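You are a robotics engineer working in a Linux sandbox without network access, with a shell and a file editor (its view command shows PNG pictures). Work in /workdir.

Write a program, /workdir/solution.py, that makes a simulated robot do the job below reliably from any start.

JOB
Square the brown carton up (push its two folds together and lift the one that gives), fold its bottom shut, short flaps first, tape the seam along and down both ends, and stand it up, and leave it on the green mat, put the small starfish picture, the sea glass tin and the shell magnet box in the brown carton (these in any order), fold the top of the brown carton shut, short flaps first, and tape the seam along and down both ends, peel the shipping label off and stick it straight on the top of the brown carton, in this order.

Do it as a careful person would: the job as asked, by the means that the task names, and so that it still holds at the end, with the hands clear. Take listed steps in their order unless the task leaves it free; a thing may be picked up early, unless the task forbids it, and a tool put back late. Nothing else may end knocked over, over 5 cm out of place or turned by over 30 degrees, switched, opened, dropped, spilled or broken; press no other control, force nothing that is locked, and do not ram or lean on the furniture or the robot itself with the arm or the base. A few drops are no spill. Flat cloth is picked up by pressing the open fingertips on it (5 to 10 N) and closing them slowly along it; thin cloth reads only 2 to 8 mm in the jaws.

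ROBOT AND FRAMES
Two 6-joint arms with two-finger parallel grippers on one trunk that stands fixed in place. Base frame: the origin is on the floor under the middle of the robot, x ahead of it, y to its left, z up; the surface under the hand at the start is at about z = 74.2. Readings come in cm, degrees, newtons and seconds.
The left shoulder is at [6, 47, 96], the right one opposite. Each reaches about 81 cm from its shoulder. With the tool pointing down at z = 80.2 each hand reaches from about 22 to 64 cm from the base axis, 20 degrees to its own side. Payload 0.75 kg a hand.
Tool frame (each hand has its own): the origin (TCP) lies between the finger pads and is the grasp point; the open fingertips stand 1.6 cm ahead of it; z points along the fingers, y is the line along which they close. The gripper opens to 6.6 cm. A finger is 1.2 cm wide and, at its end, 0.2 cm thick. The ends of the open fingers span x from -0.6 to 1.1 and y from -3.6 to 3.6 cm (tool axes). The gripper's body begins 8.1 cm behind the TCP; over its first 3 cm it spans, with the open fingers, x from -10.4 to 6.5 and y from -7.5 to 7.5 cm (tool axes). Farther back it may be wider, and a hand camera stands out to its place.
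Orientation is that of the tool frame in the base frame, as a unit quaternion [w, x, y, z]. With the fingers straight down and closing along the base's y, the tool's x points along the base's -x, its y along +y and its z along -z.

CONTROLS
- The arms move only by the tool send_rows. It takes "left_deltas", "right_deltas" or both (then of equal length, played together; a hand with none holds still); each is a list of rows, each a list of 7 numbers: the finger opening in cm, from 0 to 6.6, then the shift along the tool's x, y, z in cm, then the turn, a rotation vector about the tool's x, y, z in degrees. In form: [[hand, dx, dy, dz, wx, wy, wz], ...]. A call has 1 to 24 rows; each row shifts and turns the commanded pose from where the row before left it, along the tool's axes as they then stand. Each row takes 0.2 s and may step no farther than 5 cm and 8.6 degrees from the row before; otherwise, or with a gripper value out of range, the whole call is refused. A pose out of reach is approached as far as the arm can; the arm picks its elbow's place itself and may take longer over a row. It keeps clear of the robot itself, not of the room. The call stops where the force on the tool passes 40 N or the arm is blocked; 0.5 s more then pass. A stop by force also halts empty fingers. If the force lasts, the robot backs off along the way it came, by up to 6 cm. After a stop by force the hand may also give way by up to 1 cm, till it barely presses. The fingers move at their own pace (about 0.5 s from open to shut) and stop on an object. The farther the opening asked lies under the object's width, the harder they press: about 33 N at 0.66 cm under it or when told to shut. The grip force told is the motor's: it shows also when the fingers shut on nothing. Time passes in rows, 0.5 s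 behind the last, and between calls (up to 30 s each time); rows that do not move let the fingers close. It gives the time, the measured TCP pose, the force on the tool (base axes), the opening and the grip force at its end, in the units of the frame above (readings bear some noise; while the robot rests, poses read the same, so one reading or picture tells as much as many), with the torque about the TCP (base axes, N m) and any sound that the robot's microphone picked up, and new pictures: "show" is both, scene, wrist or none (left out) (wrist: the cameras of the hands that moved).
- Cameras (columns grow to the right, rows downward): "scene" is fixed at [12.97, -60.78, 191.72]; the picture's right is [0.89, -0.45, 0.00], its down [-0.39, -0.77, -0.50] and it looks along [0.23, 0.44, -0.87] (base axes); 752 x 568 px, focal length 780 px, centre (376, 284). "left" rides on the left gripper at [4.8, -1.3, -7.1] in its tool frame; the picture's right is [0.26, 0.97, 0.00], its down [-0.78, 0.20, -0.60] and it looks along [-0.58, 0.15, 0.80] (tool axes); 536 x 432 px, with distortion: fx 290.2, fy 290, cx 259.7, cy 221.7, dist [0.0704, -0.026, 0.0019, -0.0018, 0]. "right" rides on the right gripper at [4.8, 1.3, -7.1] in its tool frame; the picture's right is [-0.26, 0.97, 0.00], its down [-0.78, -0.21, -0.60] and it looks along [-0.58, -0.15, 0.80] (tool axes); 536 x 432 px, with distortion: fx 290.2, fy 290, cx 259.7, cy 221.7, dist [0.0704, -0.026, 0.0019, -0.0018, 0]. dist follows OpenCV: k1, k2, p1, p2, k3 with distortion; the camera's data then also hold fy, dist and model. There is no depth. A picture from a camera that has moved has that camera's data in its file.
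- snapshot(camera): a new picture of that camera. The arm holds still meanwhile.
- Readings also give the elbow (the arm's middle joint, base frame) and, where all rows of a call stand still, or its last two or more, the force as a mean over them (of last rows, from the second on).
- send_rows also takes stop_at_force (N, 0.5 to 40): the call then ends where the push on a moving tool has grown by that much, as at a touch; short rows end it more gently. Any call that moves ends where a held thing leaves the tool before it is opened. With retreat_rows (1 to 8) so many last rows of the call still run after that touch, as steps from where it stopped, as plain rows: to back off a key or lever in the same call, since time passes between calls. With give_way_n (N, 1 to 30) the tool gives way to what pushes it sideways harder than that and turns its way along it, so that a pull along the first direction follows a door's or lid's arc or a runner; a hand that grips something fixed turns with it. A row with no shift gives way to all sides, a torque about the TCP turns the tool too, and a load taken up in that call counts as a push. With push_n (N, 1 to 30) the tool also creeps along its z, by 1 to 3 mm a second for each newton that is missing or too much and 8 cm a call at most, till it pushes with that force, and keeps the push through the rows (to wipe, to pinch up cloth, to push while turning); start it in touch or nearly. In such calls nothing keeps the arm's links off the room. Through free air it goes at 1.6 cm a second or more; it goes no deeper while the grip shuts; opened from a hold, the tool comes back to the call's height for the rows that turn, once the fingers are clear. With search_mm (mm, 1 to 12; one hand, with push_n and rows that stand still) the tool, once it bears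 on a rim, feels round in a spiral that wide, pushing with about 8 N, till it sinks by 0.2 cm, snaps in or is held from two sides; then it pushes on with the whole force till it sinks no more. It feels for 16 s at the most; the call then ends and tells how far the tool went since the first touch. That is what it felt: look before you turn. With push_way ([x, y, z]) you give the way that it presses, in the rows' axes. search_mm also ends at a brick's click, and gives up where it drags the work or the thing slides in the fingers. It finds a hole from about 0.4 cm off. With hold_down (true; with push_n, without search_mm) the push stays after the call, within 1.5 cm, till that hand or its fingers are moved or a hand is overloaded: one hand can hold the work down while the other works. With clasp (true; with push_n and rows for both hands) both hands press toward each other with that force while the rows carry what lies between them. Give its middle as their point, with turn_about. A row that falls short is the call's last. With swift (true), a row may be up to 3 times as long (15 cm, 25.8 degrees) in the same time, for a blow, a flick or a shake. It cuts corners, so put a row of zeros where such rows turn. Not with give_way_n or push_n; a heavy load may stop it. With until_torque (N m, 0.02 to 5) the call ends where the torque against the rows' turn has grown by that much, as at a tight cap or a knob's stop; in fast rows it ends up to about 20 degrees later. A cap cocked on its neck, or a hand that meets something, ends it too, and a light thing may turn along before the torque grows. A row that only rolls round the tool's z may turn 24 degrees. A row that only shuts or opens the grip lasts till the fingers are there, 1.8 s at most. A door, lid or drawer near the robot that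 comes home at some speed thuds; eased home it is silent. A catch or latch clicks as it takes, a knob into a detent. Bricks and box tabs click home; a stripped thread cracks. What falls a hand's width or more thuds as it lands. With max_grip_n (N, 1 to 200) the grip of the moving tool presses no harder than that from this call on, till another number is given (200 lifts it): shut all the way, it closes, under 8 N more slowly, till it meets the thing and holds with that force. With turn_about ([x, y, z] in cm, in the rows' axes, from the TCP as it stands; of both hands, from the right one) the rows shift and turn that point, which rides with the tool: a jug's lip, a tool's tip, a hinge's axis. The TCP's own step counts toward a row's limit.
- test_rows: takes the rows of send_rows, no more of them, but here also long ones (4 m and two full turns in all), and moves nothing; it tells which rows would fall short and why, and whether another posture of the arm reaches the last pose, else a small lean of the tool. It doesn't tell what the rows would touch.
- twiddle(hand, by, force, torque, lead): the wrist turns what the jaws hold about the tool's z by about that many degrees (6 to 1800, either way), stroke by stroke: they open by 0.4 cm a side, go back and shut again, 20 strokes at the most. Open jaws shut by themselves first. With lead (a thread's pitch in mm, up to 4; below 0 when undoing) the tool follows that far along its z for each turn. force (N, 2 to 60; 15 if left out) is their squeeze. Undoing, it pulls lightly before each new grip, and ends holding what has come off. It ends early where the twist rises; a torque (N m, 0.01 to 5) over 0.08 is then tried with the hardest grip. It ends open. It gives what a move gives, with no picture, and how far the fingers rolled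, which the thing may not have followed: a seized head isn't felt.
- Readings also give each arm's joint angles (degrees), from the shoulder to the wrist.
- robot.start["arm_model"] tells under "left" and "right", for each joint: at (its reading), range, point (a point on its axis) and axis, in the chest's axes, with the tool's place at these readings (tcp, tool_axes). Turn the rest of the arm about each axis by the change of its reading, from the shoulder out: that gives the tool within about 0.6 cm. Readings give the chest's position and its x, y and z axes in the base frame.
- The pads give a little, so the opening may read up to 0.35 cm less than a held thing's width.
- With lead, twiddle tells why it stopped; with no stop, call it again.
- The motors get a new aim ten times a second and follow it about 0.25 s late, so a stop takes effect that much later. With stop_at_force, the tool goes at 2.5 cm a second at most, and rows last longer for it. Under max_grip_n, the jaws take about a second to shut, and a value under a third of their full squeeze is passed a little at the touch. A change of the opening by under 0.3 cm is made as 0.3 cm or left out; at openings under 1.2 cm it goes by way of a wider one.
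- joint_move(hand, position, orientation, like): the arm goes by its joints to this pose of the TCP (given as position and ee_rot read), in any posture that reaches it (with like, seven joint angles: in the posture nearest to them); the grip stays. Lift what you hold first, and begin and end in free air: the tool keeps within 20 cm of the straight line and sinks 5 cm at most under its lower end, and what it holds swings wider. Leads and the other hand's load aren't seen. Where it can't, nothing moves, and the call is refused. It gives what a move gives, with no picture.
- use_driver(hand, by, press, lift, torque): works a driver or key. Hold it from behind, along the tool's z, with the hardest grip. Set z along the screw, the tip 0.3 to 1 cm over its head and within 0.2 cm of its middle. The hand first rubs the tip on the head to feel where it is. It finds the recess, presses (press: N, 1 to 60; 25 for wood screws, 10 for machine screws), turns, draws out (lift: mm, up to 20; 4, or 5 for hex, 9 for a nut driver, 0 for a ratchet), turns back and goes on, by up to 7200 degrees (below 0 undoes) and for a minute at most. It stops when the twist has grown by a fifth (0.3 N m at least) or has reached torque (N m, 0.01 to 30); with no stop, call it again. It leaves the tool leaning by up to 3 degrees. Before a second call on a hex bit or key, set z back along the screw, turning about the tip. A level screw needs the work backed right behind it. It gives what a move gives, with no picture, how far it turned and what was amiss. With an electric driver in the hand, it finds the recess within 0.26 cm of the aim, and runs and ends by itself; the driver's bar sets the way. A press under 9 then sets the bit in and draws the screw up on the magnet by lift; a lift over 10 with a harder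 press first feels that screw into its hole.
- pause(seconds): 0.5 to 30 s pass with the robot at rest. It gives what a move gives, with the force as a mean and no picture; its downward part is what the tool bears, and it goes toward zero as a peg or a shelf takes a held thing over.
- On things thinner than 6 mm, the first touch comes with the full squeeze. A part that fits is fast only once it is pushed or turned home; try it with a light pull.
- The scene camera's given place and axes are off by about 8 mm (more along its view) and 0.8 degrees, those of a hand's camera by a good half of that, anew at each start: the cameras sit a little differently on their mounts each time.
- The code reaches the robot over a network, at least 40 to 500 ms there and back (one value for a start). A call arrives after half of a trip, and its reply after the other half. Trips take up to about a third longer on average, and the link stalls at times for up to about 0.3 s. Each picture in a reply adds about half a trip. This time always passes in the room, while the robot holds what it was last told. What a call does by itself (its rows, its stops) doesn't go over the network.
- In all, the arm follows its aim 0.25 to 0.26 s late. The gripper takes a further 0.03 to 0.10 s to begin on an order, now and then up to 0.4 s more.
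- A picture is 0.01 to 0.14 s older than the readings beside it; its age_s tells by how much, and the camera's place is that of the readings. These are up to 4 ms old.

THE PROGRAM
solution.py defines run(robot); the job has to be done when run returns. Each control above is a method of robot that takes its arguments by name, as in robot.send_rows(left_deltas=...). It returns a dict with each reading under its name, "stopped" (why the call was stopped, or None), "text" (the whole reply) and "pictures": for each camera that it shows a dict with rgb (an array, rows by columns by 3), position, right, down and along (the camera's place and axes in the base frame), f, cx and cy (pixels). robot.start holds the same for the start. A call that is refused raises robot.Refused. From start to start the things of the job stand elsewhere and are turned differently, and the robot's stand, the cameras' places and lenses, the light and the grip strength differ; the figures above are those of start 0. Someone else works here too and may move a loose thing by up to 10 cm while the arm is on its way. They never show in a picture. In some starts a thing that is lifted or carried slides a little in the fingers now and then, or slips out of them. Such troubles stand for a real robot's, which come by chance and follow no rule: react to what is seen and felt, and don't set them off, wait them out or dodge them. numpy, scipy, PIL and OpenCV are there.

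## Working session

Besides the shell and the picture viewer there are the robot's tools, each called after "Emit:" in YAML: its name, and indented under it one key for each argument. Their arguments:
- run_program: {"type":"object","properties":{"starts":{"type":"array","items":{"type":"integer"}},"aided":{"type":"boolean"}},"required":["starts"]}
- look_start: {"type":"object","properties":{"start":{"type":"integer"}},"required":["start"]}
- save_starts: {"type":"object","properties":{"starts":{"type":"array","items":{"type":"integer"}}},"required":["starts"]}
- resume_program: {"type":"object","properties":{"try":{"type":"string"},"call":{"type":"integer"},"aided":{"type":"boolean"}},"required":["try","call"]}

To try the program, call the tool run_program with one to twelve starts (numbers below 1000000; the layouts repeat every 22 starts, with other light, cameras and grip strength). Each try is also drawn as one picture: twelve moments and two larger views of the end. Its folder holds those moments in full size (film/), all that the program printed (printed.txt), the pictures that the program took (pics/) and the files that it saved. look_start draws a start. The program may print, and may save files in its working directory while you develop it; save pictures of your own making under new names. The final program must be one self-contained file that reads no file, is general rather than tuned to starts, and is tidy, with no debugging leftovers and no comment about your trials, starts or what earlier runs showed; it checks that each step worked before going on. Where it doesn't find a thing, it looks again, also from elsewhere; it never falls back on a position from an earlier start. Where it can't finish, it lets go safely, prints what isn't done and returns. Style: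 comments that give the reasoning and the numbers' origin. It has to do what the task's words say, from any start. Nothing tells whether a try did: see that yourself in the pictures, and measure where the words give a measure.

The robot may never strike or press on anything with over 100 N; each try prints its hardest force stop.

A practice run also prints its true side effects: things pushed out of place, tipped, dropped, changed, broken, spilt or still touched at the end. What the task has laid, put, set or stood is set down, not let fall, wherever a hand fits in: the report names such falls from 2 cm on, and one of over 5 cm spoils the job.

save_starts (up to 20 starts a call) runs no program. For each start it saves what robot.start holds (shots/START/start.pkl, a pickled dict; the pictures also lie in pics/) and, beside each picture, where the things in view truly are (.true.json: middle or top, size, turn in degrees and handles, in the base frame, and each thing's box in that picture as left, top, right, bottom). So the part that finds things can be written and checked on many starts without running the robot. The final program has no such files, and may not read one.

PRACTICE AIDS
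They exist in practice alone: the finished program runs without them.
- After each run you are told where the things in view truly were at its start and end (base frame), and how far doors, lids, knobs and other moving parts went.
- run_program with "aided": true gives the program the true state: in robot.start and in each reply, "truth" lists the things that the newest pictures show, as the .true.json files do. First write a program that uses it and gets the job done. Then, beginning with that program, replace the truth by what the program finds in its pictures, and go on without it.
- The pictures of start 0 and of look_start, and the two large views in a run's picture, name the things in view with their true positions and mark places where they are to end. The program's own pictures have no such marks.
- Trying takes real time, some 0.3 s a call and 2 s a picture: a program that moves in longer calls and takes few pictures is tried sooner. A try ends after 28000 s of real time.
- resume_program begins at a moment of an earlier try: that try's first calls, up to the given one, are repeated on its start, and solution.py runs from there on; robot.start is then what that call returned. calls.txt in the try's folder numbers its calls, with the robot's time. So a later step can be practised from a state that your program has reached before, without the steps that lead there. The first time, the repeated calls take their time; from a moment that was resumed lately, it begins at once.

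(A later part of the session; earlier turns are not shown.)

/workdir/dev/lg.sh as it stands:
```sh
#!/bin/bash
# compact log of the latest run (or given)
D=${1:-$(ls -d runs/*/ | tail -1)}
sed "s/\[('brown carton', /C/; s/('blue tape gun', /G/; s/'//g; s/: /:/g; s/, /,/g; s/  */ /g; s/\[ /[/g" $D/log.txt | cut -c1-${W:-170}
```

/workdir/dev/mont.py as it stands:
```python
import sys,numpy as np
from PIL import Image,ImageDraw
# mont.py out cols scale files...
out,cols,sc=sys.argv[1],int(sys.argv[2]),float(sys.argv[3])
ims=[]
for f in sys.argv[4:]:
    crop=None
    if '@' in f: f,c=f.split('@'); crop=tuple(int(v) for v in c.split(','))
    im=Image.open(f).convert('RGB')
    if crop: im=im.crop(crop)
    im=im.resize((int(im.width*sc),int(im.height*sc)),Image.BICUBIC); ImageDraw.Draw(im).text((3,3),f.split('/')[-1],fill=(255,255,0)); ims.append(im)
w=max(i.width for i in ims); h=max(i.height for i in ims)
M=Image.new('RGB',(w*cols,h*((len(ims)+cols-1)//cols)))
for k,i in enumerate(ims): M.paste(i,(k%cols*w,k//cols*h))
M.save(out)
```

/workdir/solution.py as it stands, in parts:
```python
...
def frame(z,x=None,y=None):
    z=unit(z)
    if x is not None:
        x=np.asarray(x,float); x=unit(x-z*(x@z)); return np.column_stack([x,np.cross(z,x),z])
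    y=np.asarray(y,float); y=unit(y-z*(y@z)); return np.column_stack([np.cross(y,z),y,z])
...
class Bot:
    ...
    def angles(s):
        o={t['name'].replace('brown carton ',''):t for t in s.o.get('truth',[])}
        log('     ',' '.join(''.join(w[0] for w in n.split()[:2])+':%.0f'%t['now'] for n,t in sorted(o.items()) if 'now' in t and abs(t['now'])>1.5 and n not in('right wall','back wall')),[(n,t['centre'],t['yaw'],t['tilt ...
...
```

View /workdir/tmp/m.png

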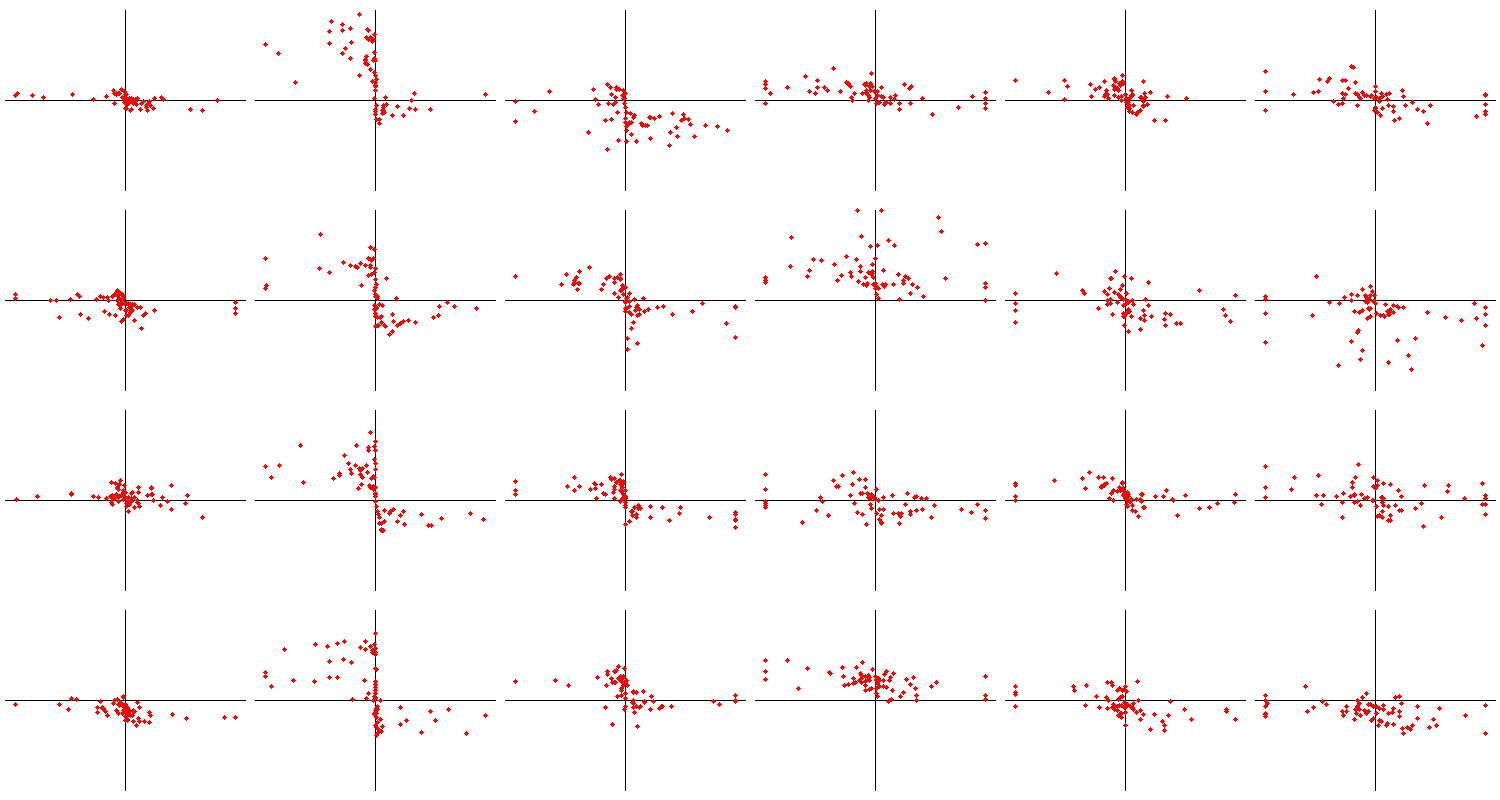

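```bash
mkdir -p /workdir/src; cd /workdir; cat > src/a_geom.py <<'E'
import numpy as np
import cv2
from scipy.optimize import least_squares
from scipy.spatial.transform import Rotation

# ----------------------------------------------------------------------------
# Geometry.  Lengths are in cm, angles in degrees, poses are 4 x 4 matrices.
# ----------------------------------------------------------------------------
X, Y, Z = np.eye(3)
inv = np.linalg.inv
norm = np.linalg.norm


class Trouble(Exception):
    """A step did not work."""


def vec(*a):
    return np.array(a, float)


def unit(v):
    return np.asarray(v, float) / norm(v)


def cos(deg):
    return np.cos(np.radians(deg))


def sin(deg):
    return np.sin(np.radians(deg))


def wrap(deg, period=360):
    return (deg + period / 2) % period - period / 2


def heading(v):
    return np.degrees(np.arctan2(v[1], v[0]))


def rot(axis, deg):
    return rot_exp(unit(axis) * deg)


def rot_exp(w):
    return cv2.Rodrigues(np.radians(np.asarray(w, float)))[0]


def rot_log(R):
    return np.degrees(Rotation.from_matrix(R).as_rotvec())


def axes(z, x=None, y=None):
    """The rotation with this z axis and with x (or y) as near to the given one as can be."""
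    z = unit(z)
    x = unit(np.cross(y, z)) if x is None else unit(x - z * (x @ z))
    return np.column_stack([x, np.cross(z, x), z])


def pose(p=(0, 0, 0), R=np.eye(3)):
    M = np.eye(4)
    M[:3, :3], M[:3, 3] = R, p
    return M


def place(M, p):
    return np.asarray(p, float) @ M[:3, :3].T + M[:3, 3]


def shifted(M, d):
    return pose(M[:3, 3] + d, M[:3, :3])


def blend(A, B, t):
    return pose(A[:3, 3] * (1 - t) + B[:3, 3] * t, A[:3, :3] @ rot_exp(rot_log(A[:3, :3].T @ B[:3, :3]) * t))


def steps_between(A, B, step, turn):
    far, angle = norm(A[:3, 3] - B[:3, 3]), norm(rot_log(A[:3, :3].T @ B[:3, :3]))
    return int(max(1, np.ceil(far / step), np.ceil(angle / turn)))


def densify(paths, step, turn):
    """Fill in poses along paths of equal length, which stay in time with each other."""
    out = [[] for _ in paths]
    for i in range(len(paths[0]) - 1):
        n = max(steps_between(p[i], p[i + 1], step, turn) for p in paths)
        for o, p in zip(out, paths):
            o += [blend(p[i], p[i + 1], k / n) for k in range(1, n + 1)]
    return out


E
cat > src/b_arm.py <<'E'
# ----------------------------------------------------------------------------
# The arms: kinematics, collision model and a planner for moves in free air.
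# Link lengths and ranges are those of robot.start["arm_model"].
# ----------------------------------------------------------------------------
TABLE = 74.0
LINKS = (((0, 0, 0), Z), ((0, 0, 0), Y), ((6, 0, 30), Y), ((0, 0, 20), Z), ((0, 0, 10), Y), ((0, 0, 10.5), Z))
LOW, HIGH = vec(-175, -104, 2, -175, -105, -175), vec(175, 70, 178, 175, 126, 175)
SWEEP = vec(1, 1, 0.8, 0.35, 0.4, 0.25)  # about the cm that the hand sweeps for a degree of each joint
TIP = vec(0.25, 0, 1.6)  # middle of the fingertips, tool frame
PLINTH = (pose((-10, 0, 70)), vec(26, 70, 14))  # the robot's own platform


def tip_at(p, R):
    return pose(p - R @ TIP, R)


class Arm:
    def __init__(self, name):
        self.name = name
        self.side = 1 if name == "left" else -1
        self.shoulder = vec(6, 47 * self.side, 96)
        self.signs = vec(-1, 1, 1, -1, 1, -1) if name == "left" else np.ones(6)
        self.q = self.q_read = self.read = self.sent = self.force = None
        self.width = self.grip = 6.6
        self.lean, self.trim = np.zeros(6), np.zeros(6)  # see command()
        self.load = np.zeros((0, 4))  # what the hand holds, as balls in the tool frame

    def take_reading(self, reply):
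        w, x, y, z = reply[self.name + "_ee_rot"]
        self.read = pose(reply[self.name + "_position"], Rotation.from_quat([x, y, z, w]).as_matrix())
        self.q_read = np.delete(np.array(reply[self.name + "_joint angles"], float), 2)  # the third never turns
        self.force = np.array(reply[self.name + "_wrist_force"], float)
        self.width = reply[self.name + "_gripper_width"]

    @property
    def aim(self):
        return self.fk(self.q)

    def frames(self, Q):
        """Origins and axes of the six joints and of the tool, for each row of joint angles."""
        A = np.radians(np.atleast_2d(Q) * self.signs)
        p, R, out = np.tile(self.shoulder, (len(A), 1)), np.tile(np.eye(3), (len(A), 1, 1)), []
        for k, (offset, axis) in enumerate(LINKS):
            p = p + R @ vec(*offset)
            R = R @ Rotation.from_rotvec(A[:, k:k + 1] * axis).as_matrix()
            out.append((p, R))
        return out + [(p + 9.5 * R[:, :, 2], R)]

    def fk(self, q):
        p, R = self.frames(q)[-1]
        return pose(p[0], R[0])

    def ik(self, M):
        """Both elbow-up solutions (wrist flipped or not), and the reach that is left over."""
        w = M[:3, 3] - 20 * M[:3, 2] - self.shoulder
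        upper, fore, kink = np.hypot(6, 30), 30.0, heading((30, 6))
        d = np.clip(norm(w), 5, upper + fore - 1e-3)
        waist = heading(w)
        bend = np.degrees(np.arccos((d * d - upper ** 2 - fore ** 2) / (2 * upper * fore)))
        lift = np.degrees(np.arccos((d * d + upper ** 2 - fore ** 2) / (2 * upper * d)))
        shoulder, elbow = heading((w[2], norm(w[:2]))) - lift - kink, bend + kink
        W = (rot(Z, waist) @ rot(Y, shoulder + elbow)).T @ M[:3, :3]
        a, b, c = heading(W[:2, 2]), np.degrees(np.arccos(np.clip(W[2, 2], -1, 1))), heading((-W[2, 0], W[2, 1]))
        wrists = ((a, b, c), (wrap(a + 180), -b, wrap(c + 180)))
        return [vec(waist, shoulder, elbow, *t) * self.signs for t in wrists], upper + fore - norm(w)

    def follow(self, q, path):
        """Joint angles along the path, from q on, and their least margin to a limit in degrees."""
        Q, margin = [], np.inf
        for M in path:
            options, spare = self.ik(M)
            q = min((q + wrap(s - q) for s in options), key=lambda s: np.abs(s - q).sum())
            margin = min(margin, (q - LOW).min(), (HIGH - q).min(), 5 * spare)
            Q.append(q)
        return np.array(Q), margin

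    def posture(self, path):
        """The wrist posture in which to begin a path so that all of it is in range, and its margin."""
        dense = [path[0]] + densify([path], 3, 6)[0]
        options = [(q, self.follow(q, dense)[1]) for q in self.ik(path[0])[0]]
        return max(options, key=lambda o: 100 * min(o[1], 8) - np.abs((o[0] - self.q) * SWEEP).sum())

    def command(self, q):
        """The pose to send so that the joints come to rest at q.

        Each joint stays behind its command by its friction, on the side that it last moved to, and
        the shoulder also sags with the arm's weight.  The figures are a fit to the joint readings
        after free moves; uncorrected they come to 2 cm at full reach.  trim holds the remainder.
        """
        self.lean = np.clip(self.lean + (q - self.q) / 0.2, -1, 1)
        self.q = q
        f = self.frames(q)
        out = [(f[k][0][0] - self.shoulder) @ f[0][1][0, :, 0] for k in (2, 4, 6)]
        weight = vec(0.091, 0.1, 0.042) @ out  # N m at the shoulder, from elbow, wrist and tool
        friction = vec(0.12, 0.52 + 0.055 * weight, 0.36, 0.18, 0.2, 0.2)
        sag = vec(0, 0.145 * weight - 0.45, 0.1, 0, 0, 0)
        return self.fk(q + self.lean * friction - sag + self.trim)

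    def balls(self, Q):
        """Centres and radii of balls that cover fingers, gripper, cameras, load and links."""
        w = self.grip / 2
        hand = [(x, s * (w + y), z, r) for s in (-1, 1)
                for x, y, z, r in ((0.25, 0.2, 1, 0.7), (0, 0.7, -1.5, 1.2), (0, 1.3, -5, 2))]
        hand += [(0, y, -10.3, 2.6) for y in (-5, 0, 5)]
        hand += [(-7.6, 0, -10.6, 3.2), (-4, 0, -12, 2.5), (4.8, 0, -8.8, 2.4), (0, 0, -14.5, 3.6), (0, 0, -20, 4)]
        hand = np.vstack([hand, self.load])
        f = self.frames(Q)
        centres, radii = [f[6][0][:, None] + np.einsum("nij,kj->nki", f[6][1], hand[:, :3])], list(hand[:, 3])
        for a, b, shares, r in ((2, 4, (0, 0.2, 0.4, 0.6, 0.8), 4), (1, 2, (0.4, 0.7), 5)):
            centres.append(np.stack([f[a][0] * (1 - t) + f[b][0] * t for t in shares], 1))
            radii += [r] * len(shares)
        return np.concatenate(centres, 1), np.array(radii)

    def clearance(self, Q, boxes, other=None):
        """Free space round the arm for each row of joint angles; boxes are (pose, half sizes)."""
        P, r = self.balls(Q)
        free = (P[..., 2] - TABLE - r).min(1)
        for M, half in [PLINTH] + boxes:
            e = np.abs((P - M[:3, 3]) @ M[:3, :3]) - half
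            free = np.minimum(free, (norm(np.maximum(e, 0), axis=-1) + np.minimum(e.max(-1), 0) - r).min(1))
        if other:
            C, s = other.balls(other.q_read)
            free = np.minimum(free, (norm(P[:, :, None] - C[0], axis=-1) - r[:, None] - s).min((1, 2)) - 1.5)
        return free


def joint_line(corners, step):
    out = [corners[0][None]]
    for a, b in zip(corners, corners[1:]):
        out.append(np.linspace(a, b, int(np.abs((b - a) * SWEEP).sum() / step) + 2)[1:])
    return np.vstack(out)


def plan(start, goal, clearance, margin=3.0):
    """Corners of a short joint path that keeps the margin, except close to its two ends."""
    ends = clearance(np.array([start, goal]))

    def is_free(corners):
        Q = joint_line(corners, 3)
        allowed = [c - 0.3 + 0.12 * np.abs((Q - q) * SWEEP).sum(1) for c, q in zip(ends, (start, goal))]
        return (clearance(Q) >= np.minimum(margin, np.minimum(*allowed))).all()

    if is_free([start, goal]):
        return [start, goal]
    rng = np.random.default_rng(0)
    for spread in (6, 12, 24, 48):
        detours = []
        for k in range(300):
            shares = [rng.uniform(0.2, 0.8)] if k % 2 else [rng.uniform(0, 0.3), rng.uniform(0.7, 1)]
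            aside = spread * (rng.normal(size=6) / np.sqrt(SWEEP) - vec(0, 1, 0, 0, 0, 0))  # upward, on average
            vias = [start + (goal - start) * t + aside + rng.normal(size=6) * spread / 2 for t in shares]
            detours.append([start] + [np.clip(q, LOW + 8, HIGH - 8) for q in vias] + [goal])
        for corners in sorted(detours, key=lambda c: norm(np.diff(c, axis=0) * SWEEP, axis=1).sum()):
            if is_free(corners):
                return corners
    raise Trouble("no free way for the arm")


class Mover:
    """Moves both arms to poses in the base frame."""

    def __init__(self, robot):
        self.robot = robot
        self.left, self.right = self.arms = Arm("left"), Arm("right")
        self.take(robot.start)
        for arm in self.arms:
            arm.q = arm.q_read

    def take(self, reply):
        self.reply = reply
        for arm in self.arms:
            arm.take_reading(reply)

    def other(self, arm):
        return self.left if arm is self.right else self.right

    def obstacles(self):
        return []

    def anchor(self, arm):
        """Rows are relative, so the commanded pose has to be known: a joint move in place sets it."""
        arm.q, arm.trim = arm.q_read, np.zeros(6)
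        arm.sent = arm.command(arm.q)
        x, y, z, w = Rotation.from_matrix(arm.sent[:3, :3]).as_quat().tolist()
        self.take(self.robot.joint_move(hand=arm.name, position=arm.sent[:3, 3].tolist(), orientation=[w, x, y, z],
                                        like=np.insert(arm.q, 2, 0).tolist()))

    def play(self, tracks, **options):
        """Play joint paths of equal length, {arm: rows of joint angles}."""
        arms, done, count = list(tracks), 0, len(next(iter(tracks.values())))
        while done < count:
            rows, index = {arm: [] for arm in arms}, []
            for k in range(done, count):
                if len(index) > 21:  # a call takes 24 rows, and a step may have to be split in three
                    break
                split = densify([[arm.sent, arm.command(tracks[arm][k])] for arm in arms], 4.9, 8.4)
                for arm, poses in zip(arms, split):
                    for M in poses:
                        D, arm.sent = inv(arm.sent) @ M, M
                        rows[arm].append([float(arm.grip), *D[:3, 3].tolist(), *rot_log(D[:3, :3]).tolist()])
                index += [k] * len(split[0])
            self.take(self.robot.send_rows(**{arm.name + "_deltas": rows[arm] for arm in arms}, **options))
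            done, stopped = index[-1] + 1, self.reply["stopped"]
            if stopped:
                for arm in arms:
                    arm.q, arm.sent = arm.q_read, arm.read
                if "held thing left" not in stopped:
                    raise Trouble("the arm was stopped: " + stopped)
                # That stop also comes when card slips out from between open fingers; the steps check their holds.
                done = int(np.argmin(sum(np.abs((tracks[arm][:done] - arm.q) * SWEEP).sum(1) for arm in arms))) + 1
                done = min(max(done, index[0] + 1), count - 1) if index[0] < count - 1 else count
            elif "out of reach" in self.reply["text"]:
                for arm in arms:
                    self.anchor(arm)
                raise Trouble("a pose was out of reach")

    def go(self, paths, step=2.0, turn=6.0, **options):
        """Straight moves through {arm: pose or list of poses}; step and turn are those of one row."""
        lists = [[arm.aim] + (p if isinstance(p, list) else [p]) for arm, p in paths.items()]
        tracks = {}
        for arm, path in zip(paths, densify(lists, step, turn)):
            tracks[arm], margin = arm.follow(arm.q, path)
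            if margin < 0:
                raise Trouble("the path is out of the %s arm's range" % arm.name)
        self.play(tracks, **options)

    def nudge(self, arm, d, step=1.0):
        self.go({arm: shifted(arm.aim, d)}, step)

    def settle(self, *arms, within=0.2):
        """In free air: take out what the readings show to be left of the lag."""
        for _ in range(3):
            off = [arm for arm in arms if norm(arm.read[:3, 3] - arm.aim[:3, 3]) > within]
            if not off:
                break
            for arm in off:
                miss = arm.q - arm.q_read
                arm.trim = np.clip(arm.trim + miss, -3, 3)
                arm.lean = np.clip(arm.lean + miss / 0.4, -1, 1)
            self.play({arm: [arm.q] * 2 for arm in off})

    def set_grip(self, width, *arms, **options):
        for arm in arms:
            arm.grip = width
        self.play({arm: np.array([arm.q] * 3) for arm in arms}, **options)

    def travel(self, arm, goal, then=(), grip=None):
        """Go round all obstacles to joint angles, or to a pose in a posture that suits the poses to come."""
        if goal.ndim == 2:
            goal, margin = arm.posture([goal] + list(then))
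            if margin < 0:
                raise Trouble("the path is out of the %s arm's range" % arm.name)
        arm.grip, boxes = arm.grip if grip is None else grip, self.obstacles()
        Q = joint_line(plan(arm.q, goal, lambda Q: arm.clearance(Q, boxes, self.other(arm))), 0.6)
        p, R = arm.frames(Q)[-1]
        keep = [0]
        for k in range(1, len(Q) - 1):
            last = keep[-1]
            turned = np.trace(R[last].T @ R[k + 1]) < 1 + 2 * cos(7.3)
            if turned or norm(p[k + 1] - p[last]) > 3.5 or np.abs(Q[k + 1] - Q[last]).max() > 9:
                keep.append(k)
        arm.trim = arm.trim / 2
        self.play({arm: Q[keep[1:] + [len(Q) - 1]]})


E
cat > dev/harness.py <<'E'
# ======================= DEV HARNESS =======================
import pickle, time, traceback
np.set_printoptions(precision=2, suppress=True, linewidth=200)
def log(*a):
    with open('log.txt','a') as f: print(*a,file=f)
class Spy:
    def __init__(s,robot,n=0):
        s._r=robot; s.start=robot.start; s.Refused=robot.Refused; s.n=n; s.tr={}; s.job=None; s.verbose=True; s.watch=('brown carton',); s.seen(robot.start)
    def seen(s,o):
        s.fresh={t['name'].replace('brown carton ',''):t for t in o.get('truth',[])}; s.tr.update(s.fresh)
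    def line(s):
        o=s.fresh
        log('    ',' '.join(''.join(w[0] for w in n.split()[:2])+':%.0f'%t['now'] for n,t in sorted(o.items()) if 'now' in t and abs(t['now'])>1.5 and n not in('right wall','back wall')),[(n,t['centre'],t['yaw'],t['tilt']) for n,t in o.items() if n in s.watch])
    def __getattr__(s,name):
        def call(**kw):
            o=getattr(s._r,name)(**kw); s.n+=1; s.seen(o)
            for l in o['text'].split('\n'):
                if l and not l.startswith(('left_','right_','chest','time','left joints','right joints','taken','stopped','stops so far')): log(s.n,'!!',l[:220])
            if o.get('stopped'): log(s.n,'STOP',o['stopped'][:130])
            if s.verbose and name=='send_rows':
                out=''
                for a in s.job.arms:
                    if a.name+'_deltas' in kw:
                        p=vec(*o[a.name+'_position']); out+=' %s%s e%s F%s g%.1f'%(a.name[0],np.round(p,1),np.round(p-a.aim[:3,3],1),np.round(o[a.name+'_wrist_force']).astype(int),o[a.name+'_gripper_width'])
                log(s.n,out)
            if s.fresh and s.verbose: s.line()
            return o
        return call
def ckpt(j,name):
    d={k:v for k,v in j.__dict__.items() if k not in('robot','reply')}
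    pickle.dump((j.robot.n,j.robot.tr,flat(d,j)),open('ck_%s.pkl'%name,'wb')); log('== ckpt',name,'call',j.robot.n)
def flat(v,j):
    if isinstance(v,dict): return {k:flat(x,j) for k,x in v.items()}
    if isinstance(v,(list,tuple)): return type(v)(flat(x,j) for x in v)
    if hasattr(v,'__dict__') and type(v).__name__ in globals(): return {'__cls':type(v).__name__,'__id':id(v),**flat(v.__dict__,j)}
    return v
def unflat(v,seen):
    if isinstance(v,dict) and '__cls' in v:
        if v['__id'] not in seen:
            o=seen[v['__id']]=object.__new__(globals()[v['__cls']]); o.__dict__.update({k:unflat(x,seen) for k,x in v.items() if not k.startswith('__')})
        return seen[v['__id']]
    if isinstance(v,dict): return {k:unflat(x,seen) for k,x in v.items()}
    if isinstance(v,(list,tuple)): return type(v)(unflat(x,seen) for x in v)
    return v
def begin(robot,cls,tr=None,name=None):
    spy=Spy(robot); j=cls(spy); spy.job=j
    if tr:
        spy.n,t,d=pickle.load(open('/workdir/runs/%s/ck_%s.pkl'%(tr,name),'rb')); spy.tr={**t,**spy.tr}; j.__dict__.update(unflat(d,{}))
    return j
def snap(j,c='scene'): return j.robot.snapshot(camera=c)
E
cat > dev/x0.py <<'E'
PARK=vec(-60,-15,125,0,55,0)
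class Job(Mover):
    boxes=[]
    def obstacles(s): return s.boxes
def square(j):
    L,R=j.arms; tr=j.robot.tr
    c=tr['brown carton']; C=pose([*c['centre'][:2],74.2],rot(Z,c['yaw'])); u,v=C[:3,0],C[:3,1]
    P=lambda *a: place(C,vec(*a))
    Rt=lambda t: axes(-Z*cos(t)+u*sin(t),x=-v)
    tip=lambda a: place(inv(C),place(a.read,TIP))
    j.travel(L,tip_at(P(-12,0,3),Rt(45)),grip=0); j.travel(R,tip_at(P(27.3,0,3),Rt(-45)),grip=0); j.settle(L,R)
    j.go({L:tip_at(P(-11.7,0,-0.3),Rt(45)),R:tip_at(P(27,0,0.5),Rt(-45))},0.5); j.settle(R); log(tip(L),tip(R))
    j.go({L:tip_at(P(-9.8,0,-0.3),Rt(45)),R:tip_at(P(23.5,0,0.6),Rt(-45))},0.4); log(tip(L),tip(R))
    j.go({R:tip_at(P(23.3,0,3),Rt(-45))},0.4,show='scene'); log(tip(L),tip(R))
    arc=lambda a,r: tip_at(P(11+r*cos(a),0,r*sin(a)),Rt(-45))
    j.go({R:[arc(20,13.5),arc(30,14.2)],L:[tip_at(P(-10.6,0,-0.1),Rt(45))]*2},0.7,show='scene')
    j.go({R:[arc(a,14.6) for a in (45,60,75,92)]},0.7,show='scene'); log(tip(L),tip(R))
    ckpt(j,'square')
    Lp=lambda be: tip_at(P(11-21.9*cos(be),0,21.9*sin(be)+0.3),Rt(45+be/4)); Rp=lambda be: tip_at(P(10.7,0,15),Rt(-45-be/4))
    bs=(6,12,20,28,36,42); j.go({L:[Lp(b) for b in bs],R:[Rp(b) for b in bs]},0.7,show='scene')
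    bs=(30,15,5,0); j.go({L:[Lp(b) for b in bs],R:[Rp(b) for b in bs]},0.7,show='scene')
    j.go({R:shifted(R.aim,u*4+Z*0.3)},0.6); j.go({R:shifted(R.aim,u*6+Z*4),L:shifted(L.aim,-u*4+Z*6)},1.5,show='scene')
    ckpt(j,'over')
def flip(j,W=(40,-8),hd=145):
    L,R=j.arms; tr=j.robot.tr
    c=tr['brown carton']; C=pose([*c['centre'][:2],74.2],rot(Z,c['yaw'])); u,v=C[:3,0],C[:3,1]
    bw=place(inv(C),tr['back wall']['centre']); P=lambda *a: place(C,vec(*a))
    j.boxes=[(C@pose([2.6,0,7.4]),vec(13.8,12.2,7.5))]; j.travel(R,PARK)
    Rg=max([axes(rot(Z,-30)@v,y=s*Z) for s in (1,-1)],key=lambda R:R[:,0]@u)
    G=pose(P(bw[0]-3,-10.3,bw[2]),Rg)
    mid=pose(P(bw[0]/2,0,7.7),C[:3,:3]); H=inv(mid)@G
    end=pose([*W,74.2+12.1],rot(Z,hd-180)@rot(X,-90))
    path=[shifted(blend(mid,end,t),Z*h)@H for t,h in ((0,7),(0.2,11),(0.4,11),(0.6,10),(0.8,8),(1,5))]
    j.travel(L,shifted(G,-v*5),then=[G]+path,grip=4); j.settle(L)
    j.go({L:G},1); j.set_grip(0,L,show='scene')
    j.go({L:path[:2]},2,5,show='scene'); j.go({L:path[2:]},2,5,show='scene'); j.settle(L)
    j.go({L:shifted(end,-Z*0.2)@H},0.6,show='scene'); j.set_grip(4,L); j.go({L:L.aim@pose([0,0,-6])},show='scene')
    j.boxes=[(end,vec(13.8,12.2,7.5))]; j.travel(L,PARK); snap(j); ckpt(j,'flip')
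E
cat > dev/x1.py <<'E'
def run(robot):
    j=begin(robot,Job)
    for a in j.arms: j.anchor(a)
    square(j); flip(j)
E
cat > dev/mk.sh <<'E'
#!/bin/bash
cd /workdir; cat src/a_geom.py src/b_arm.py dev/harness.py dev/x0.py "$@" > solution.py; python3 -m py_compile solution.py
E
chmod +x dev/mk.sh; dev/mk.sh dev/x1.py
```

```text
(no output)
```

Emit:
run_program:
  starts: [7]
  aided: true

```text
start 7: the program ran to its end; ended at 94 s after 37 calls; force stops 0; side effects: none; picture: runs/021_start7/film.png
truly, at the start (base frame, cm): brown carton middle [47.6, -3.5, 74.4], turned -98.0 degrees; green mat top [47.8, -6.5, 74.2], turned -90.0 degrees; small starfish picture middle [34.0, 24.7, 75.6], turned -88.0 degrees; brown carton inside top [43.4, -2.9, 82.0], turned -98.0 degrees; sea glass tin middle [33.1, 36.7, 75.8], turned 51.0 degrees; shell magnet box middle [43.6, 24.9, 75.6], turned -105.0 degrees; shipping label middle [67.3, 18.4, 81.5], turned -74.0 degrees; brown carton left bottom flap middle [39.9, 1.1, 75.0], turned to 0.0 degrees (shut 90.0, open 0.0); brown carton back bottom flap middle [37.0, -17.1, 75.3], turned to 0.0 degrees (shut 90.0, open 0.0); brown carton front bottom flap middle [39.0, -2.3, 74.4], turned to 0.0 degrees (shut 90.0, open 0.0); brown carton right bottom flap middle [36.9, -20.7, 74.6], turned to -0.0 degrees (shut 90.0, open 0.0); brown carton left wall middle [48.1, 0.0, 75.0], turned to 2.0 degrees (shut 90.0, open 0.0); brown carton back wall middle [45.5, -18.3, 75.3], turned to 178.0 degrees (shut 90.0, open 0.0); brown carton right wall middle [45.0, -21.8, 74.6], turned to 2.0 degrees (shut 90.0, open 0.0); brown carton left top flap middle [56.2, -1.1, 75.0], turned to 0.0 degrees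 (shut 90.0, open 0.0); label feeder middle [69.8, 19.1, 77.7], turned -74.0 degrees
truly, at the end (base frame, cm): brown carton middle [34.5, -13.5, 86.6], turned -37.0 degrees; small starfish picture middle [34.0, 24.7, 75.6], turned -88.0 degrees; sea glass tin middle [33.1, 36.7, 75.8], turned 51.0 degrees; shell magnet box middle [43.6, 24.9, 75.6], turned -105.0 degrees; shipping label middle [67.3, 18.4, 81.5], turned -74.0 degrees
truly, parts that move: brown carton left bottom flap turns from 90 (shut) to 0 (open) degrees: 0 at the start, 0 to 0 on the way, 0 at the end; brown carton back bottom flap turns from 90 (shut) to 0 (open) degrees: 0 at the start, -1.6 to 2.5 on the way, 0.7 at the end; brown carton front bottom flap turns from 90 (shut) to 0 (open) degrees: 0 at the start, 0 to 0.4 on the way, 0.4 at the end; brown carton right bottom flap turns from 90 (shut) to 0 (open) degrees: -0 at the start, -0 to -0 on the way, -0 at the end; brown carton left wall turns from 90 (shut) to 0 (open) degrees: 2 at the start, 2 to 135 on the way, 77.7 at the end; brown carton back wall turns from 90 (shut) to 0 (open) degrees: 178 at the start, 45 to 178 on the way, 102.3 at the end; brown carton right wall turns from 90 (shut) to 0 (open) degrees: 2 at the start, 2 to 135 on the way, 77.7 at the end; brown carton left top flap turns from 90 (shut) to 0 (open) degrees: 0 at the start, 0 to 0 on the way, 0 at the end
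```

```bash
cd /workdir; dev/lg.sh; python3 dev/mont.py tmp/m.png 3 0.55 $(ls $(ls -d runs/*/ | tail -1)pics/*.png | tail -6)
```

```text
 lw:2 C[47.6,-3.5,74.4],-98.0,0)]
 lw:2 C[47.6,-3.5,74.4],-98.0,0)]
3 l[49.4 9.7 77.8] e[-0.3 0.3 -0.5] F[-5 2 2] g0.0
 lw:2 C[47.6,-3.5,74.4],-98.0,0)]
4 r[43.6 -31.7 78.1] e[-0.3 -0. -0.3] F[1 -1 0] g0.0
 lw:2 C[47.6,-3.5,74.4],-98.0,0)]
5 l[49.7 9.5 77.9] e[0. 0. -0.4] F[5 -2 -1] g0.0 r[43.7 -31.8 78. ] e[-0.2 -0.2 -0.3] F[1 -1 -1] g0.0
 lw:2 C[47.6,-3.5,74.4],-98.0,0)]
6 l[49.8 9.5 78.6] e[0.1 0. 0.3] F[5 -2 -2] g0.0 r[43.8 -31.8 78.2] e[-0.1 -0.1 -0.1] F[1 0 -3] g0.0
 lw:2 C[47.6,-3.5,74.4],-98.0,0)]
7 l[49.5 9.6 78.4] e[-0.2 0.1 0.1] F[-1 1 0] g0.0
 lw:2 C[47.6,-3.5,74.4],-98.0,0)]
8 l[49.4 9.1 75.7] e[-0.3 -0.1 0.7] F[-5 5 6] g0.0 r[44.1 -31.3 76.1] e[0.2 0.1 0.3] F[-3 0 1] g0.0
 lw:2 C[47.6,-3.5,74.4],-98.0,0)]
9 r[44. -31.4 75.8] e[0. -0. 0.] F[-2 -1 1] g0.0
 lw:2 C[47.6,-3.5,74.4],-98.0,0)]
[-11.59 -0.23 0.36] [27.01 0.05 0.52]
10 l[50.9 9.3 75.7] e[1.5 2. 0.7] F[-4 23 11] g0.0 r[45. -30.3 75.8] e[0.6 -2.3 -0.2] F[-8 -24 8] g0.0
 lw:2 C[48.8,-2.5,74.4],-98.0,0)]
[-12.05 1.29 0.34] [25.74 0.98 0.4 ]
11 r[45. -30. 77.6] e[0.5 -2.3 -0.7] F[0 -21 -1] g0.0
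 lw:9 C[48.8,-2.4,74.4],-99.0,0)]
[-12.07 1.37 0.37] [25.48 0.89 2.24]
12 l[50.6 9.5 75.7] e[1.1 1.4 0.5] F[6 6 0] g0.0 r[44.3 -28.6 81.9] e[-0.2 -0.9 -0.5] F[0 -7 -2] g0.0
 lw:23 C[48.2,-2.3,74.6],-99.0,1)]
13 r[46.4 -17.2 90.7] e[0.5 -0.3 1. ] F[-2 -4 10] g0.0
 lw:83 C[48.1,-2.6,74.5],-98.0,1)]
14 r[46.6 -15.1 90.9] e[0.3 -0.1 1. ] F[-2 -2 8] g0.0
 lw:92 C[47.8,-3.0,74.5],-98.0,1)]
[-11.51 0.39 0.38] [10.51 0.37 15.61]
== ckpt square call 14
15 l[48.8 5.1 87.3] e[-0.2 0.4 -0.5] F[0 1 -2] g0.0 r[46.3 -15.4 90.5] e[0.1 -0. 0.3] F[0 -1 6] g0.0
 lw:127 C[47.1,-5.2,80.4],-97.0,33)]
16 l[48.6 3.4 89.6] e[-0.2 0.4 -0.5] F[0 2 -3] g0.0 r[46.3 -15.6 90.4] e[0.1 -0.1 0.3] F[0 -2 3] g0.0
 lw:135 C[47.0,-6.1,81.5],-97.0,41)]
17 l[49.4 8.5 77.7] e[-0.1 0.2 0.2] F[-5 3 0] g0.0 r[46.3 -15.2 90.9] e[0.1 0.1 0.6] F[0 0 3] g0.0
 lw:99 C[47.3,-3.5,75.5],-97.0,6)]
18 l[49.4 8.6 75.8] e[-0.1 0.2 0.2] F[-2 3 1] g0.0 r[46.3 -15.2 90.9] e[0.1 0.1 0.6] F[0 0 4] g0.0
 lw:94 C[47.3,-3.4,74.5],-97.0,1)]
19 r[45.7 -19.3 90.5] e[0.1 -0.1 -0.1] F[4 1 0] g0.0
 lw:78 C[47.3,-3.4,74.5],-97.0,1)]
20 l[49.8 12.3 81.5] e[-0.3 -0.1 -0.1] F[4 -2 -1] g0.0 r[44.7 -25.2 94.2] e[-0.1 -0.1 -0.5] F[4 0 -1] g0.0
 lw:76 C[47.2,-3.5,74.4],-97.0,0)]
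== ckpt over call 20
21 r[21.6 -74. 96.4] e[-0. 0.2 -0.5] F[1 -3 0] g0.0
 lw:76 C[47.2,-3.5,74.4],-97.0,0)]
22 l[44.2 48.4 101.7] e[-0.2 -0.1 -0.1] F[1 0 2] g4.0
 C[47.2,-3.5,74.4],-97.0,0)]
23 l[40.8 8.7 115.4] e[-0. 0. -0.1] F[0 -1 1] g4.0
 lw:76 C[47.2,-3.5,74.4],-97.0,0)]
24 l[31.7 -2.2 89.2] e[-0.2 -0.1 -0. ] F[0 2 2] g4.0
 lw:76 C[47.2,-3.5,74.4],-97.0,0)]
25 l[31.8 -2.1 89.1] e[-0.1 0. -0.2] F[-2 3 1] g4.0
 lw:76 C[47.2,-3.5,74.4],-97.0,0)]
26 l[32. -2.1 89.1] e[0.1 0.1 -0.2] F[0 0 0] g4.0
 lw:76 C[47.2,-3.5,74.4],-97.0,0)]
27 l[37. -2.6 89.6] e[0.1 0.2 0.3] F[-2 3 1] g4.0
 lw:76 C[47.2,-3.5,74.4],-97.0,0)]
28 l[37.1 -2.7 89.7] e[0.2 0. 0.4] F[0 2 3] g0.3
 bb:2 lw:76 C[47.3,-3.5,74.4],-97.0,0)]
29 l[37.9 -3.4 102.9] e[0.2 0.3 -0.7] F[0 0 -3] g0.2
 lw:78 C[43.0,-4.7,85.1],-87.0,18)]
30 l[43.4 -0.8 101.5] e[0.2 0.5 -0.1] F[-3 5 -4] g0.2
 lw:78 C[34.3,-12.5,89.8],-37.0,86)]
31 l[43.3 -1.1 101.6] e[0.1 0.1 -0. ] F[-2 3 -2] g0.2
 bb:-2 lw:78 C[34.3,-13.0,90.1],-37.0,87)]
32 l[43.5 -1.3 97.4] e[0.3 -0.1 0.9] F[1 -2 7] g0.2
 lw:78 C[34.3,-13.5,86.6],-37.0,90)]
33 l[43.3 -1.3 96.7] e[0.1 -0. 0.3] F[1 0 2] g4.0
 lw:78 C[34.5,-13.5,86.6],-37.0,90)]
34 l[40.9 0.4 101.3] e[0.2 -0.1 -0.3] F[3 -5 2] g4.0
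 lw:78 C[34.5,-13.5,86.6],-37.0,90)]
35 l[52.3 55.4 105.2] e[0.1 -0.1 -0.4] F[3 0 0] g4.0
 C[34.5,-13.5,86.6],-37.0,90)]
36 l[21.8 74.2 96.8] e[0.1 -0. -0.1] F[2 2 -1] g4.0
 C[34.5,-13.5,86.6],-37.0,90)]
 C[34.5,-13.5,86.6],-37.0,90)]
== ckpt flip call 37
```

View /workdir/tmp/m.png

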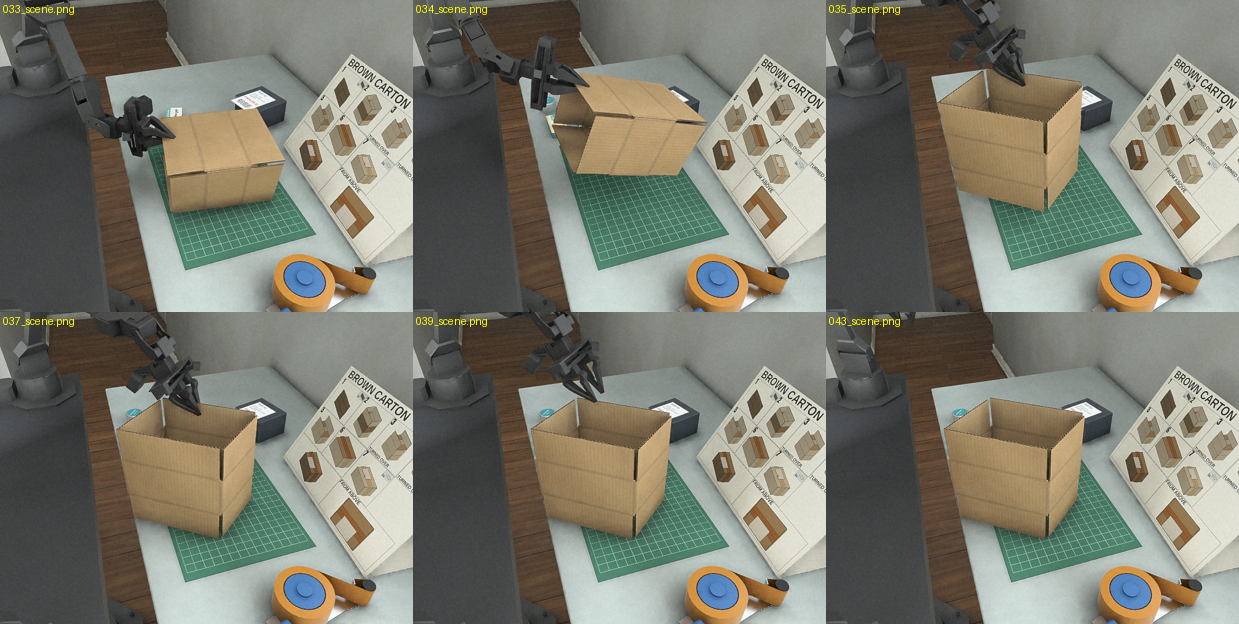

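```bash
cd /workdir; python3 - <<'E'
s=open('dev/harness.py').read()
s=s.replace("        log('    ',' '.join(","        m=('    ',' '.join(").replace("for n,t in o.items() if n in s.watch])\n","for n,t in o.items() if n in s.watch])\n        if m!=s.__dict__.get('last'): log(*m)\n        s.last=m\n")
s=s.replace("            if s.verbose and name=='send_rows':","            if s.verbose and name=='send_rows' and not s.__dict__.get('quiet'):")
s+='''
def hush(f):
    def g(s,*a,**k):
        q=s.robot.__dict__.get('quiet'); s.robot.quiet=True
        try: return f(s,*a,**k)
        finally: s.robot.quiet=q
    return g
Mover.travel=hush(Mover.travel); Mover.settle=hush(Mover.settle)
'''
open('dev/harness.py','w').write(s)
E
cat >> dev/x0.py <<'E'
def upright(j,th=None):
    tr=j.robot.tr; c=tr['brown carton']; th=th or tr['left wall']['now']
    u=rot(Z,c['yaw'])@X; w=np.cross(Z,u); d=u*cos(th)+w*sin(th); n=u*sin(th)-w*cos(th)
    return vec(*c['centre'])+7.6*d+Z*4.8,u,w,d,n
E
cat > dev/x2.py <<'E'
def run(robot):
    j=begin(robot,Job,'021_start7','flip'); L,R=j.arms
    O,u,w,d,n=upright(j); h=O-u*11-Z*0.4
    def P(a,r=5.3): 
        t=np.interp(a,(0,60,135),(40,35,20)); return tip_at(h+(Z*cos(a)+n*sin(a))*r+(Z*sin(a)-n*cos(a))*0.5,axes(-Z*cos(t)+n*sin(t),x=-n))
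    j.travel(L,P(-20),then=[P(a) for a in (0,45,90,135)],grip=0); j.settle(L)
    for a in (0,30,60,90,110,125,140): j.go({L:[P(a-12),P(a)]},0.7,show='both' if a in(60,90,140) else None)
    j.go({L:[P(110),P(90),P(60),P(30)]},1,show='both')
    j.travel(L,PARK); snap(j); ckpt(j,'short1')
E
dev/mk.sh dev/x2.py
```

```text
(no output)
```

Emit:
resume_program:
  try: "021_start7"
  call: 37
  aided: true

```text
start 7: the program crashed; ended at 104 s after 5 calls; force stops 0; side effects: none; picture: runs/022_start7/film.png
truly, at the start (base frame, cm): brown carton middle [47.6, -3.5, 74.4], turned -98.0 degrees; green mat top [47.8, -6.5, 74.2], turned -90.0 degrees; small starfish picture middle [34.0, 24.7, 75.6], turned -88.0 degrees; brown carton inside top [43.4, -2.9, 82.0], turned -98.0 degrees; sea glass tin middle [33.1, 36.7, 75.8], turned 51.0 degrees; shell magnet box middle [43.6, 24.9, 75.6], turned -105.0 degrees; shipping label middle [67.3, 18.4, 81.5], turned -74.0 degrees; brown carton left bottom flap middle [39.9, 1.1, 75.0], turned to 0.0 degrees (shut 90.0, open 0.0); brown carton back bottom flap middle [37.0, -17.1, 75.3], turned to 0.0 degrees (shut 90.0, open 0.0); brown carton front bottom flap middle [39.0, -2.3, 74.4], turned to 0.0 degrees (shut 90.0, open 0.0); brown carton right bottom flap middle [36.9, -20.7, 74.6], turned to -0.0 degrees (shut 90.0, open 0.0); brown carton left wall middle [48.1, 0.0, 75.0], turned to 2.0 degrees (shut 90.0, open 0.0); brown carton back wall middle [45.5, -18.3, 75.3], turned to 178.0 degrees (shut 90.0, open 0.0); brown carton right wall middle [45.0, -21.8, 74.6], turned to 2.0 degrees (shut 90.0, open 0.0); brown carton left top flap middle [56.2, -1.1, 75.0], turned to 0.0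 degrees (shut 90.0, open 0.0); label feeder middle [69.8, 19.1, 77.7], turned -74.0 degrees
truly, at the end (base frame, cm): brown carton middle [34.5, -13.5, 86.6], turned -37.0 degrees; small starfish picture middle [34.0, 24.7, 75.6], turned -88.0 degrees; sea glass tin middle [33.1, 36.7, 75.8], turned 51.0 degrees; shell magnet box middle [43.6, 24.9, 75.6], turned -105.0 degrees; shipping label middle [67.3, 18.4, 81.5], turned -74.0 degrees; brown carton left bottom flap middle [31.3, -1.7, 94.8], turned to 0.0 degrees (shut 90.0, open 0.0); brown carton left wall middle [31.3, -1.7, 86.6], turned to 77.7 degrees (shut 90.0, open 0.0); brown carton front bottom flap middle [34.5, -13.5, 95.2], turned to 0.4 degrees (shut 90.0, open 0.0); brown carton back bottom flap middle [46.0, -3.4, 95.2], turned to 0.7 degrees (shut 90.0, open 0.0); brown carton back wall middle [46.0, -3.4, 86.6], turned to 102.3 degrees (shut 90.0, open 0.0); brown carton front top flap middle [34.5, -13.5, 78.0], turned to 0.4 degrees (shut 90.0, open 0.0); brown carton right bottom flap middle [49.2, -15.2, 94.8], turned to -0.0 degrees (shut 90.0, open 0.0); brown carton back top flap middle [46.0, -3.4, 78.0], turned to -0.1 degrees (shut 90.0, open 0.0); brown carton right wall middle [49.2, -15.1, 86.6], turned to 77.7 degrees (shut 90.0, open 0.0); brown carton right top flap middle [49.2, -15.2, 78.4], turned to -0.0 degrees (shut 90.0, open 0.0)
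truly, parts that move: brown carton left bottom flap turns from 90 (shut) to 0 (open) degrees: 0 at the start, 0 to 0 on the way, 0 at the end; brown carton back bottom flap turns from 90 (shut) to 0 (open) degrees: 0 at the start, -1.6 to 2.5 on the way, 0.7 at the end; brown carton front bottom flap turns from 90 (shut) to 0 (open) degrees: 0 at the start, 0 to 0.4 on the way, 0.4 at the end; brown carton right bottom flap turns from 90 (shut) to 0 (open) degrees: -0 at the start, -0 to -0 on the way, -0 at the end; brown carton left wall turns from 90 (shut) to 0 (open) degrees: 2 at the start, 2 to 135 on the way, 77.7 at the end; brown carton back wall turns from 90 (shut) to 0 (open) degrees: 178 at the start, 45 to 178 on the way, 102.3 at the end; brown carton right wall turns from 90 (shut) to 0 (open) degrees: 2 at the start, 2 to 135 on the way, 77.7 at the end; brown carton left top flap turns from 90 (shut) to 0 (open) degrees: 0 at the start, 0 to 0 on the way, 0 at the end
Traceback (most recent call last):
  File "solution.py", line 467, in run
    for a in (0,30,60,90,110,125,140): j.go({L:[P(a-12),P(a)]},0.7,show='both' if a in(60,90,140) else None)
                                       ~~~~^^^^^^^^^^^^^^^^^^^^^^^^^^^^^^^^^^^^^^^^^^^^^^^^^^^^^^^^^^^^^^^^^
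  File "solution.py", line 318, in go
    self.play(tracks, **options)
    ~~~~~~~~~^^^^^^^^^^^^^^^^^^^
  File "solution.py", line 295, in play
    self.take(self.robot.send_rows(**{arm.name + "_deltas": rows[arm] for arm in arms}, **options))
              ~~~~~~~~~~~~~~~~~~~~^^^^^^^^^^^^^^^^^^^^^^^^^^^^^^^^^^^^^^^^^^^^^^^^^^^^^^^^^^^^^^^^
  File "solution.py", line 376, in call
    o=getattr(s._r,name)(**kw); s.n+=1; s.seen(o)
Refused: show must be both, scene, wrist or none
```

```bash
cd /workdir; dev/lg.sh; python3 dev/mont.py tmp/m.png 3 0.55 $(ls $(ls -d runs/*/ | tail -1)pics/*.png | tail -6)
```

```text
 lw:78 C[34.5,-13.5,86.6],-37.0,90)]
```

View /workdir/tmp/m.png

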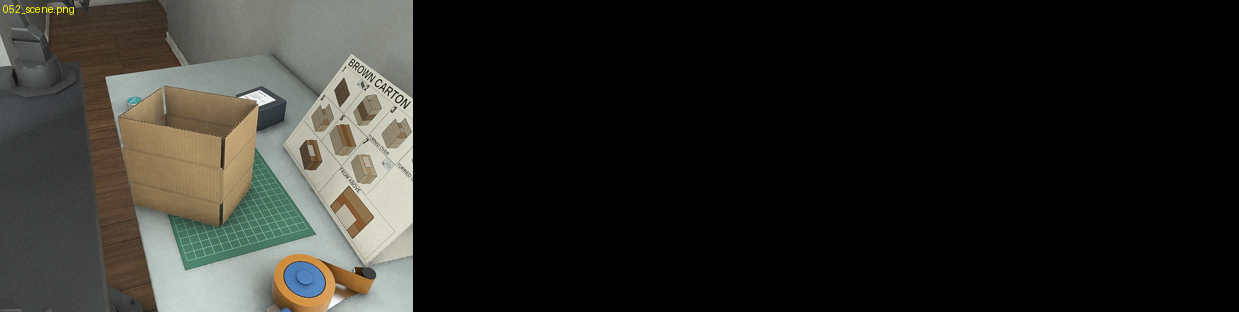

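```bash
cd /workdir; cat > dev/x2.py <<'E'
def run(robot):
    j=begin(robot,Job,'021_start7','flip'); L,R=j.arms
    O,u,w,d,n=upright(j)
    def P(arm,a,r=5.0):
        s=arm.side; h=O-s*u*11-Z*0.4; m=n*s
        t=np.interp(a,(0,60,135),(35,30,18)); side=0 if s>0 else np.interp(a,(0,90),(25,12))
        z=-Z*cos(t)+m*sin(t)+w*sin(side)
        return tip_at(h+(Z*cos(a)+m*sin(a))*r+(Z*sin(a)-m*cos(a))*0.5,axes(z,x=-n))
    for arm in j.arms: j.travel(arm,P(arm,-20),then=[P(arm,a) for a in (0,45,90,135)],grip=0)
    j.settle(L,R)
    for a in (0,30,60,90,110,125,140): j.go({arm:[P(arm,a-12),P(arm,a)] for arm in j.arms},0.7,show='both' if a in(60,90,140) else 'none')
    j.go({arm:[P(arm,a) for a in (110,90,60,30)] for arm in j.arms},1,show='both')
    j.travel(R,PARK); j.travel(L,PARK); snap(j); ckpt(j,'short')
E
dev/mk.sh dev/x2.py
```

```text
(no output)
```

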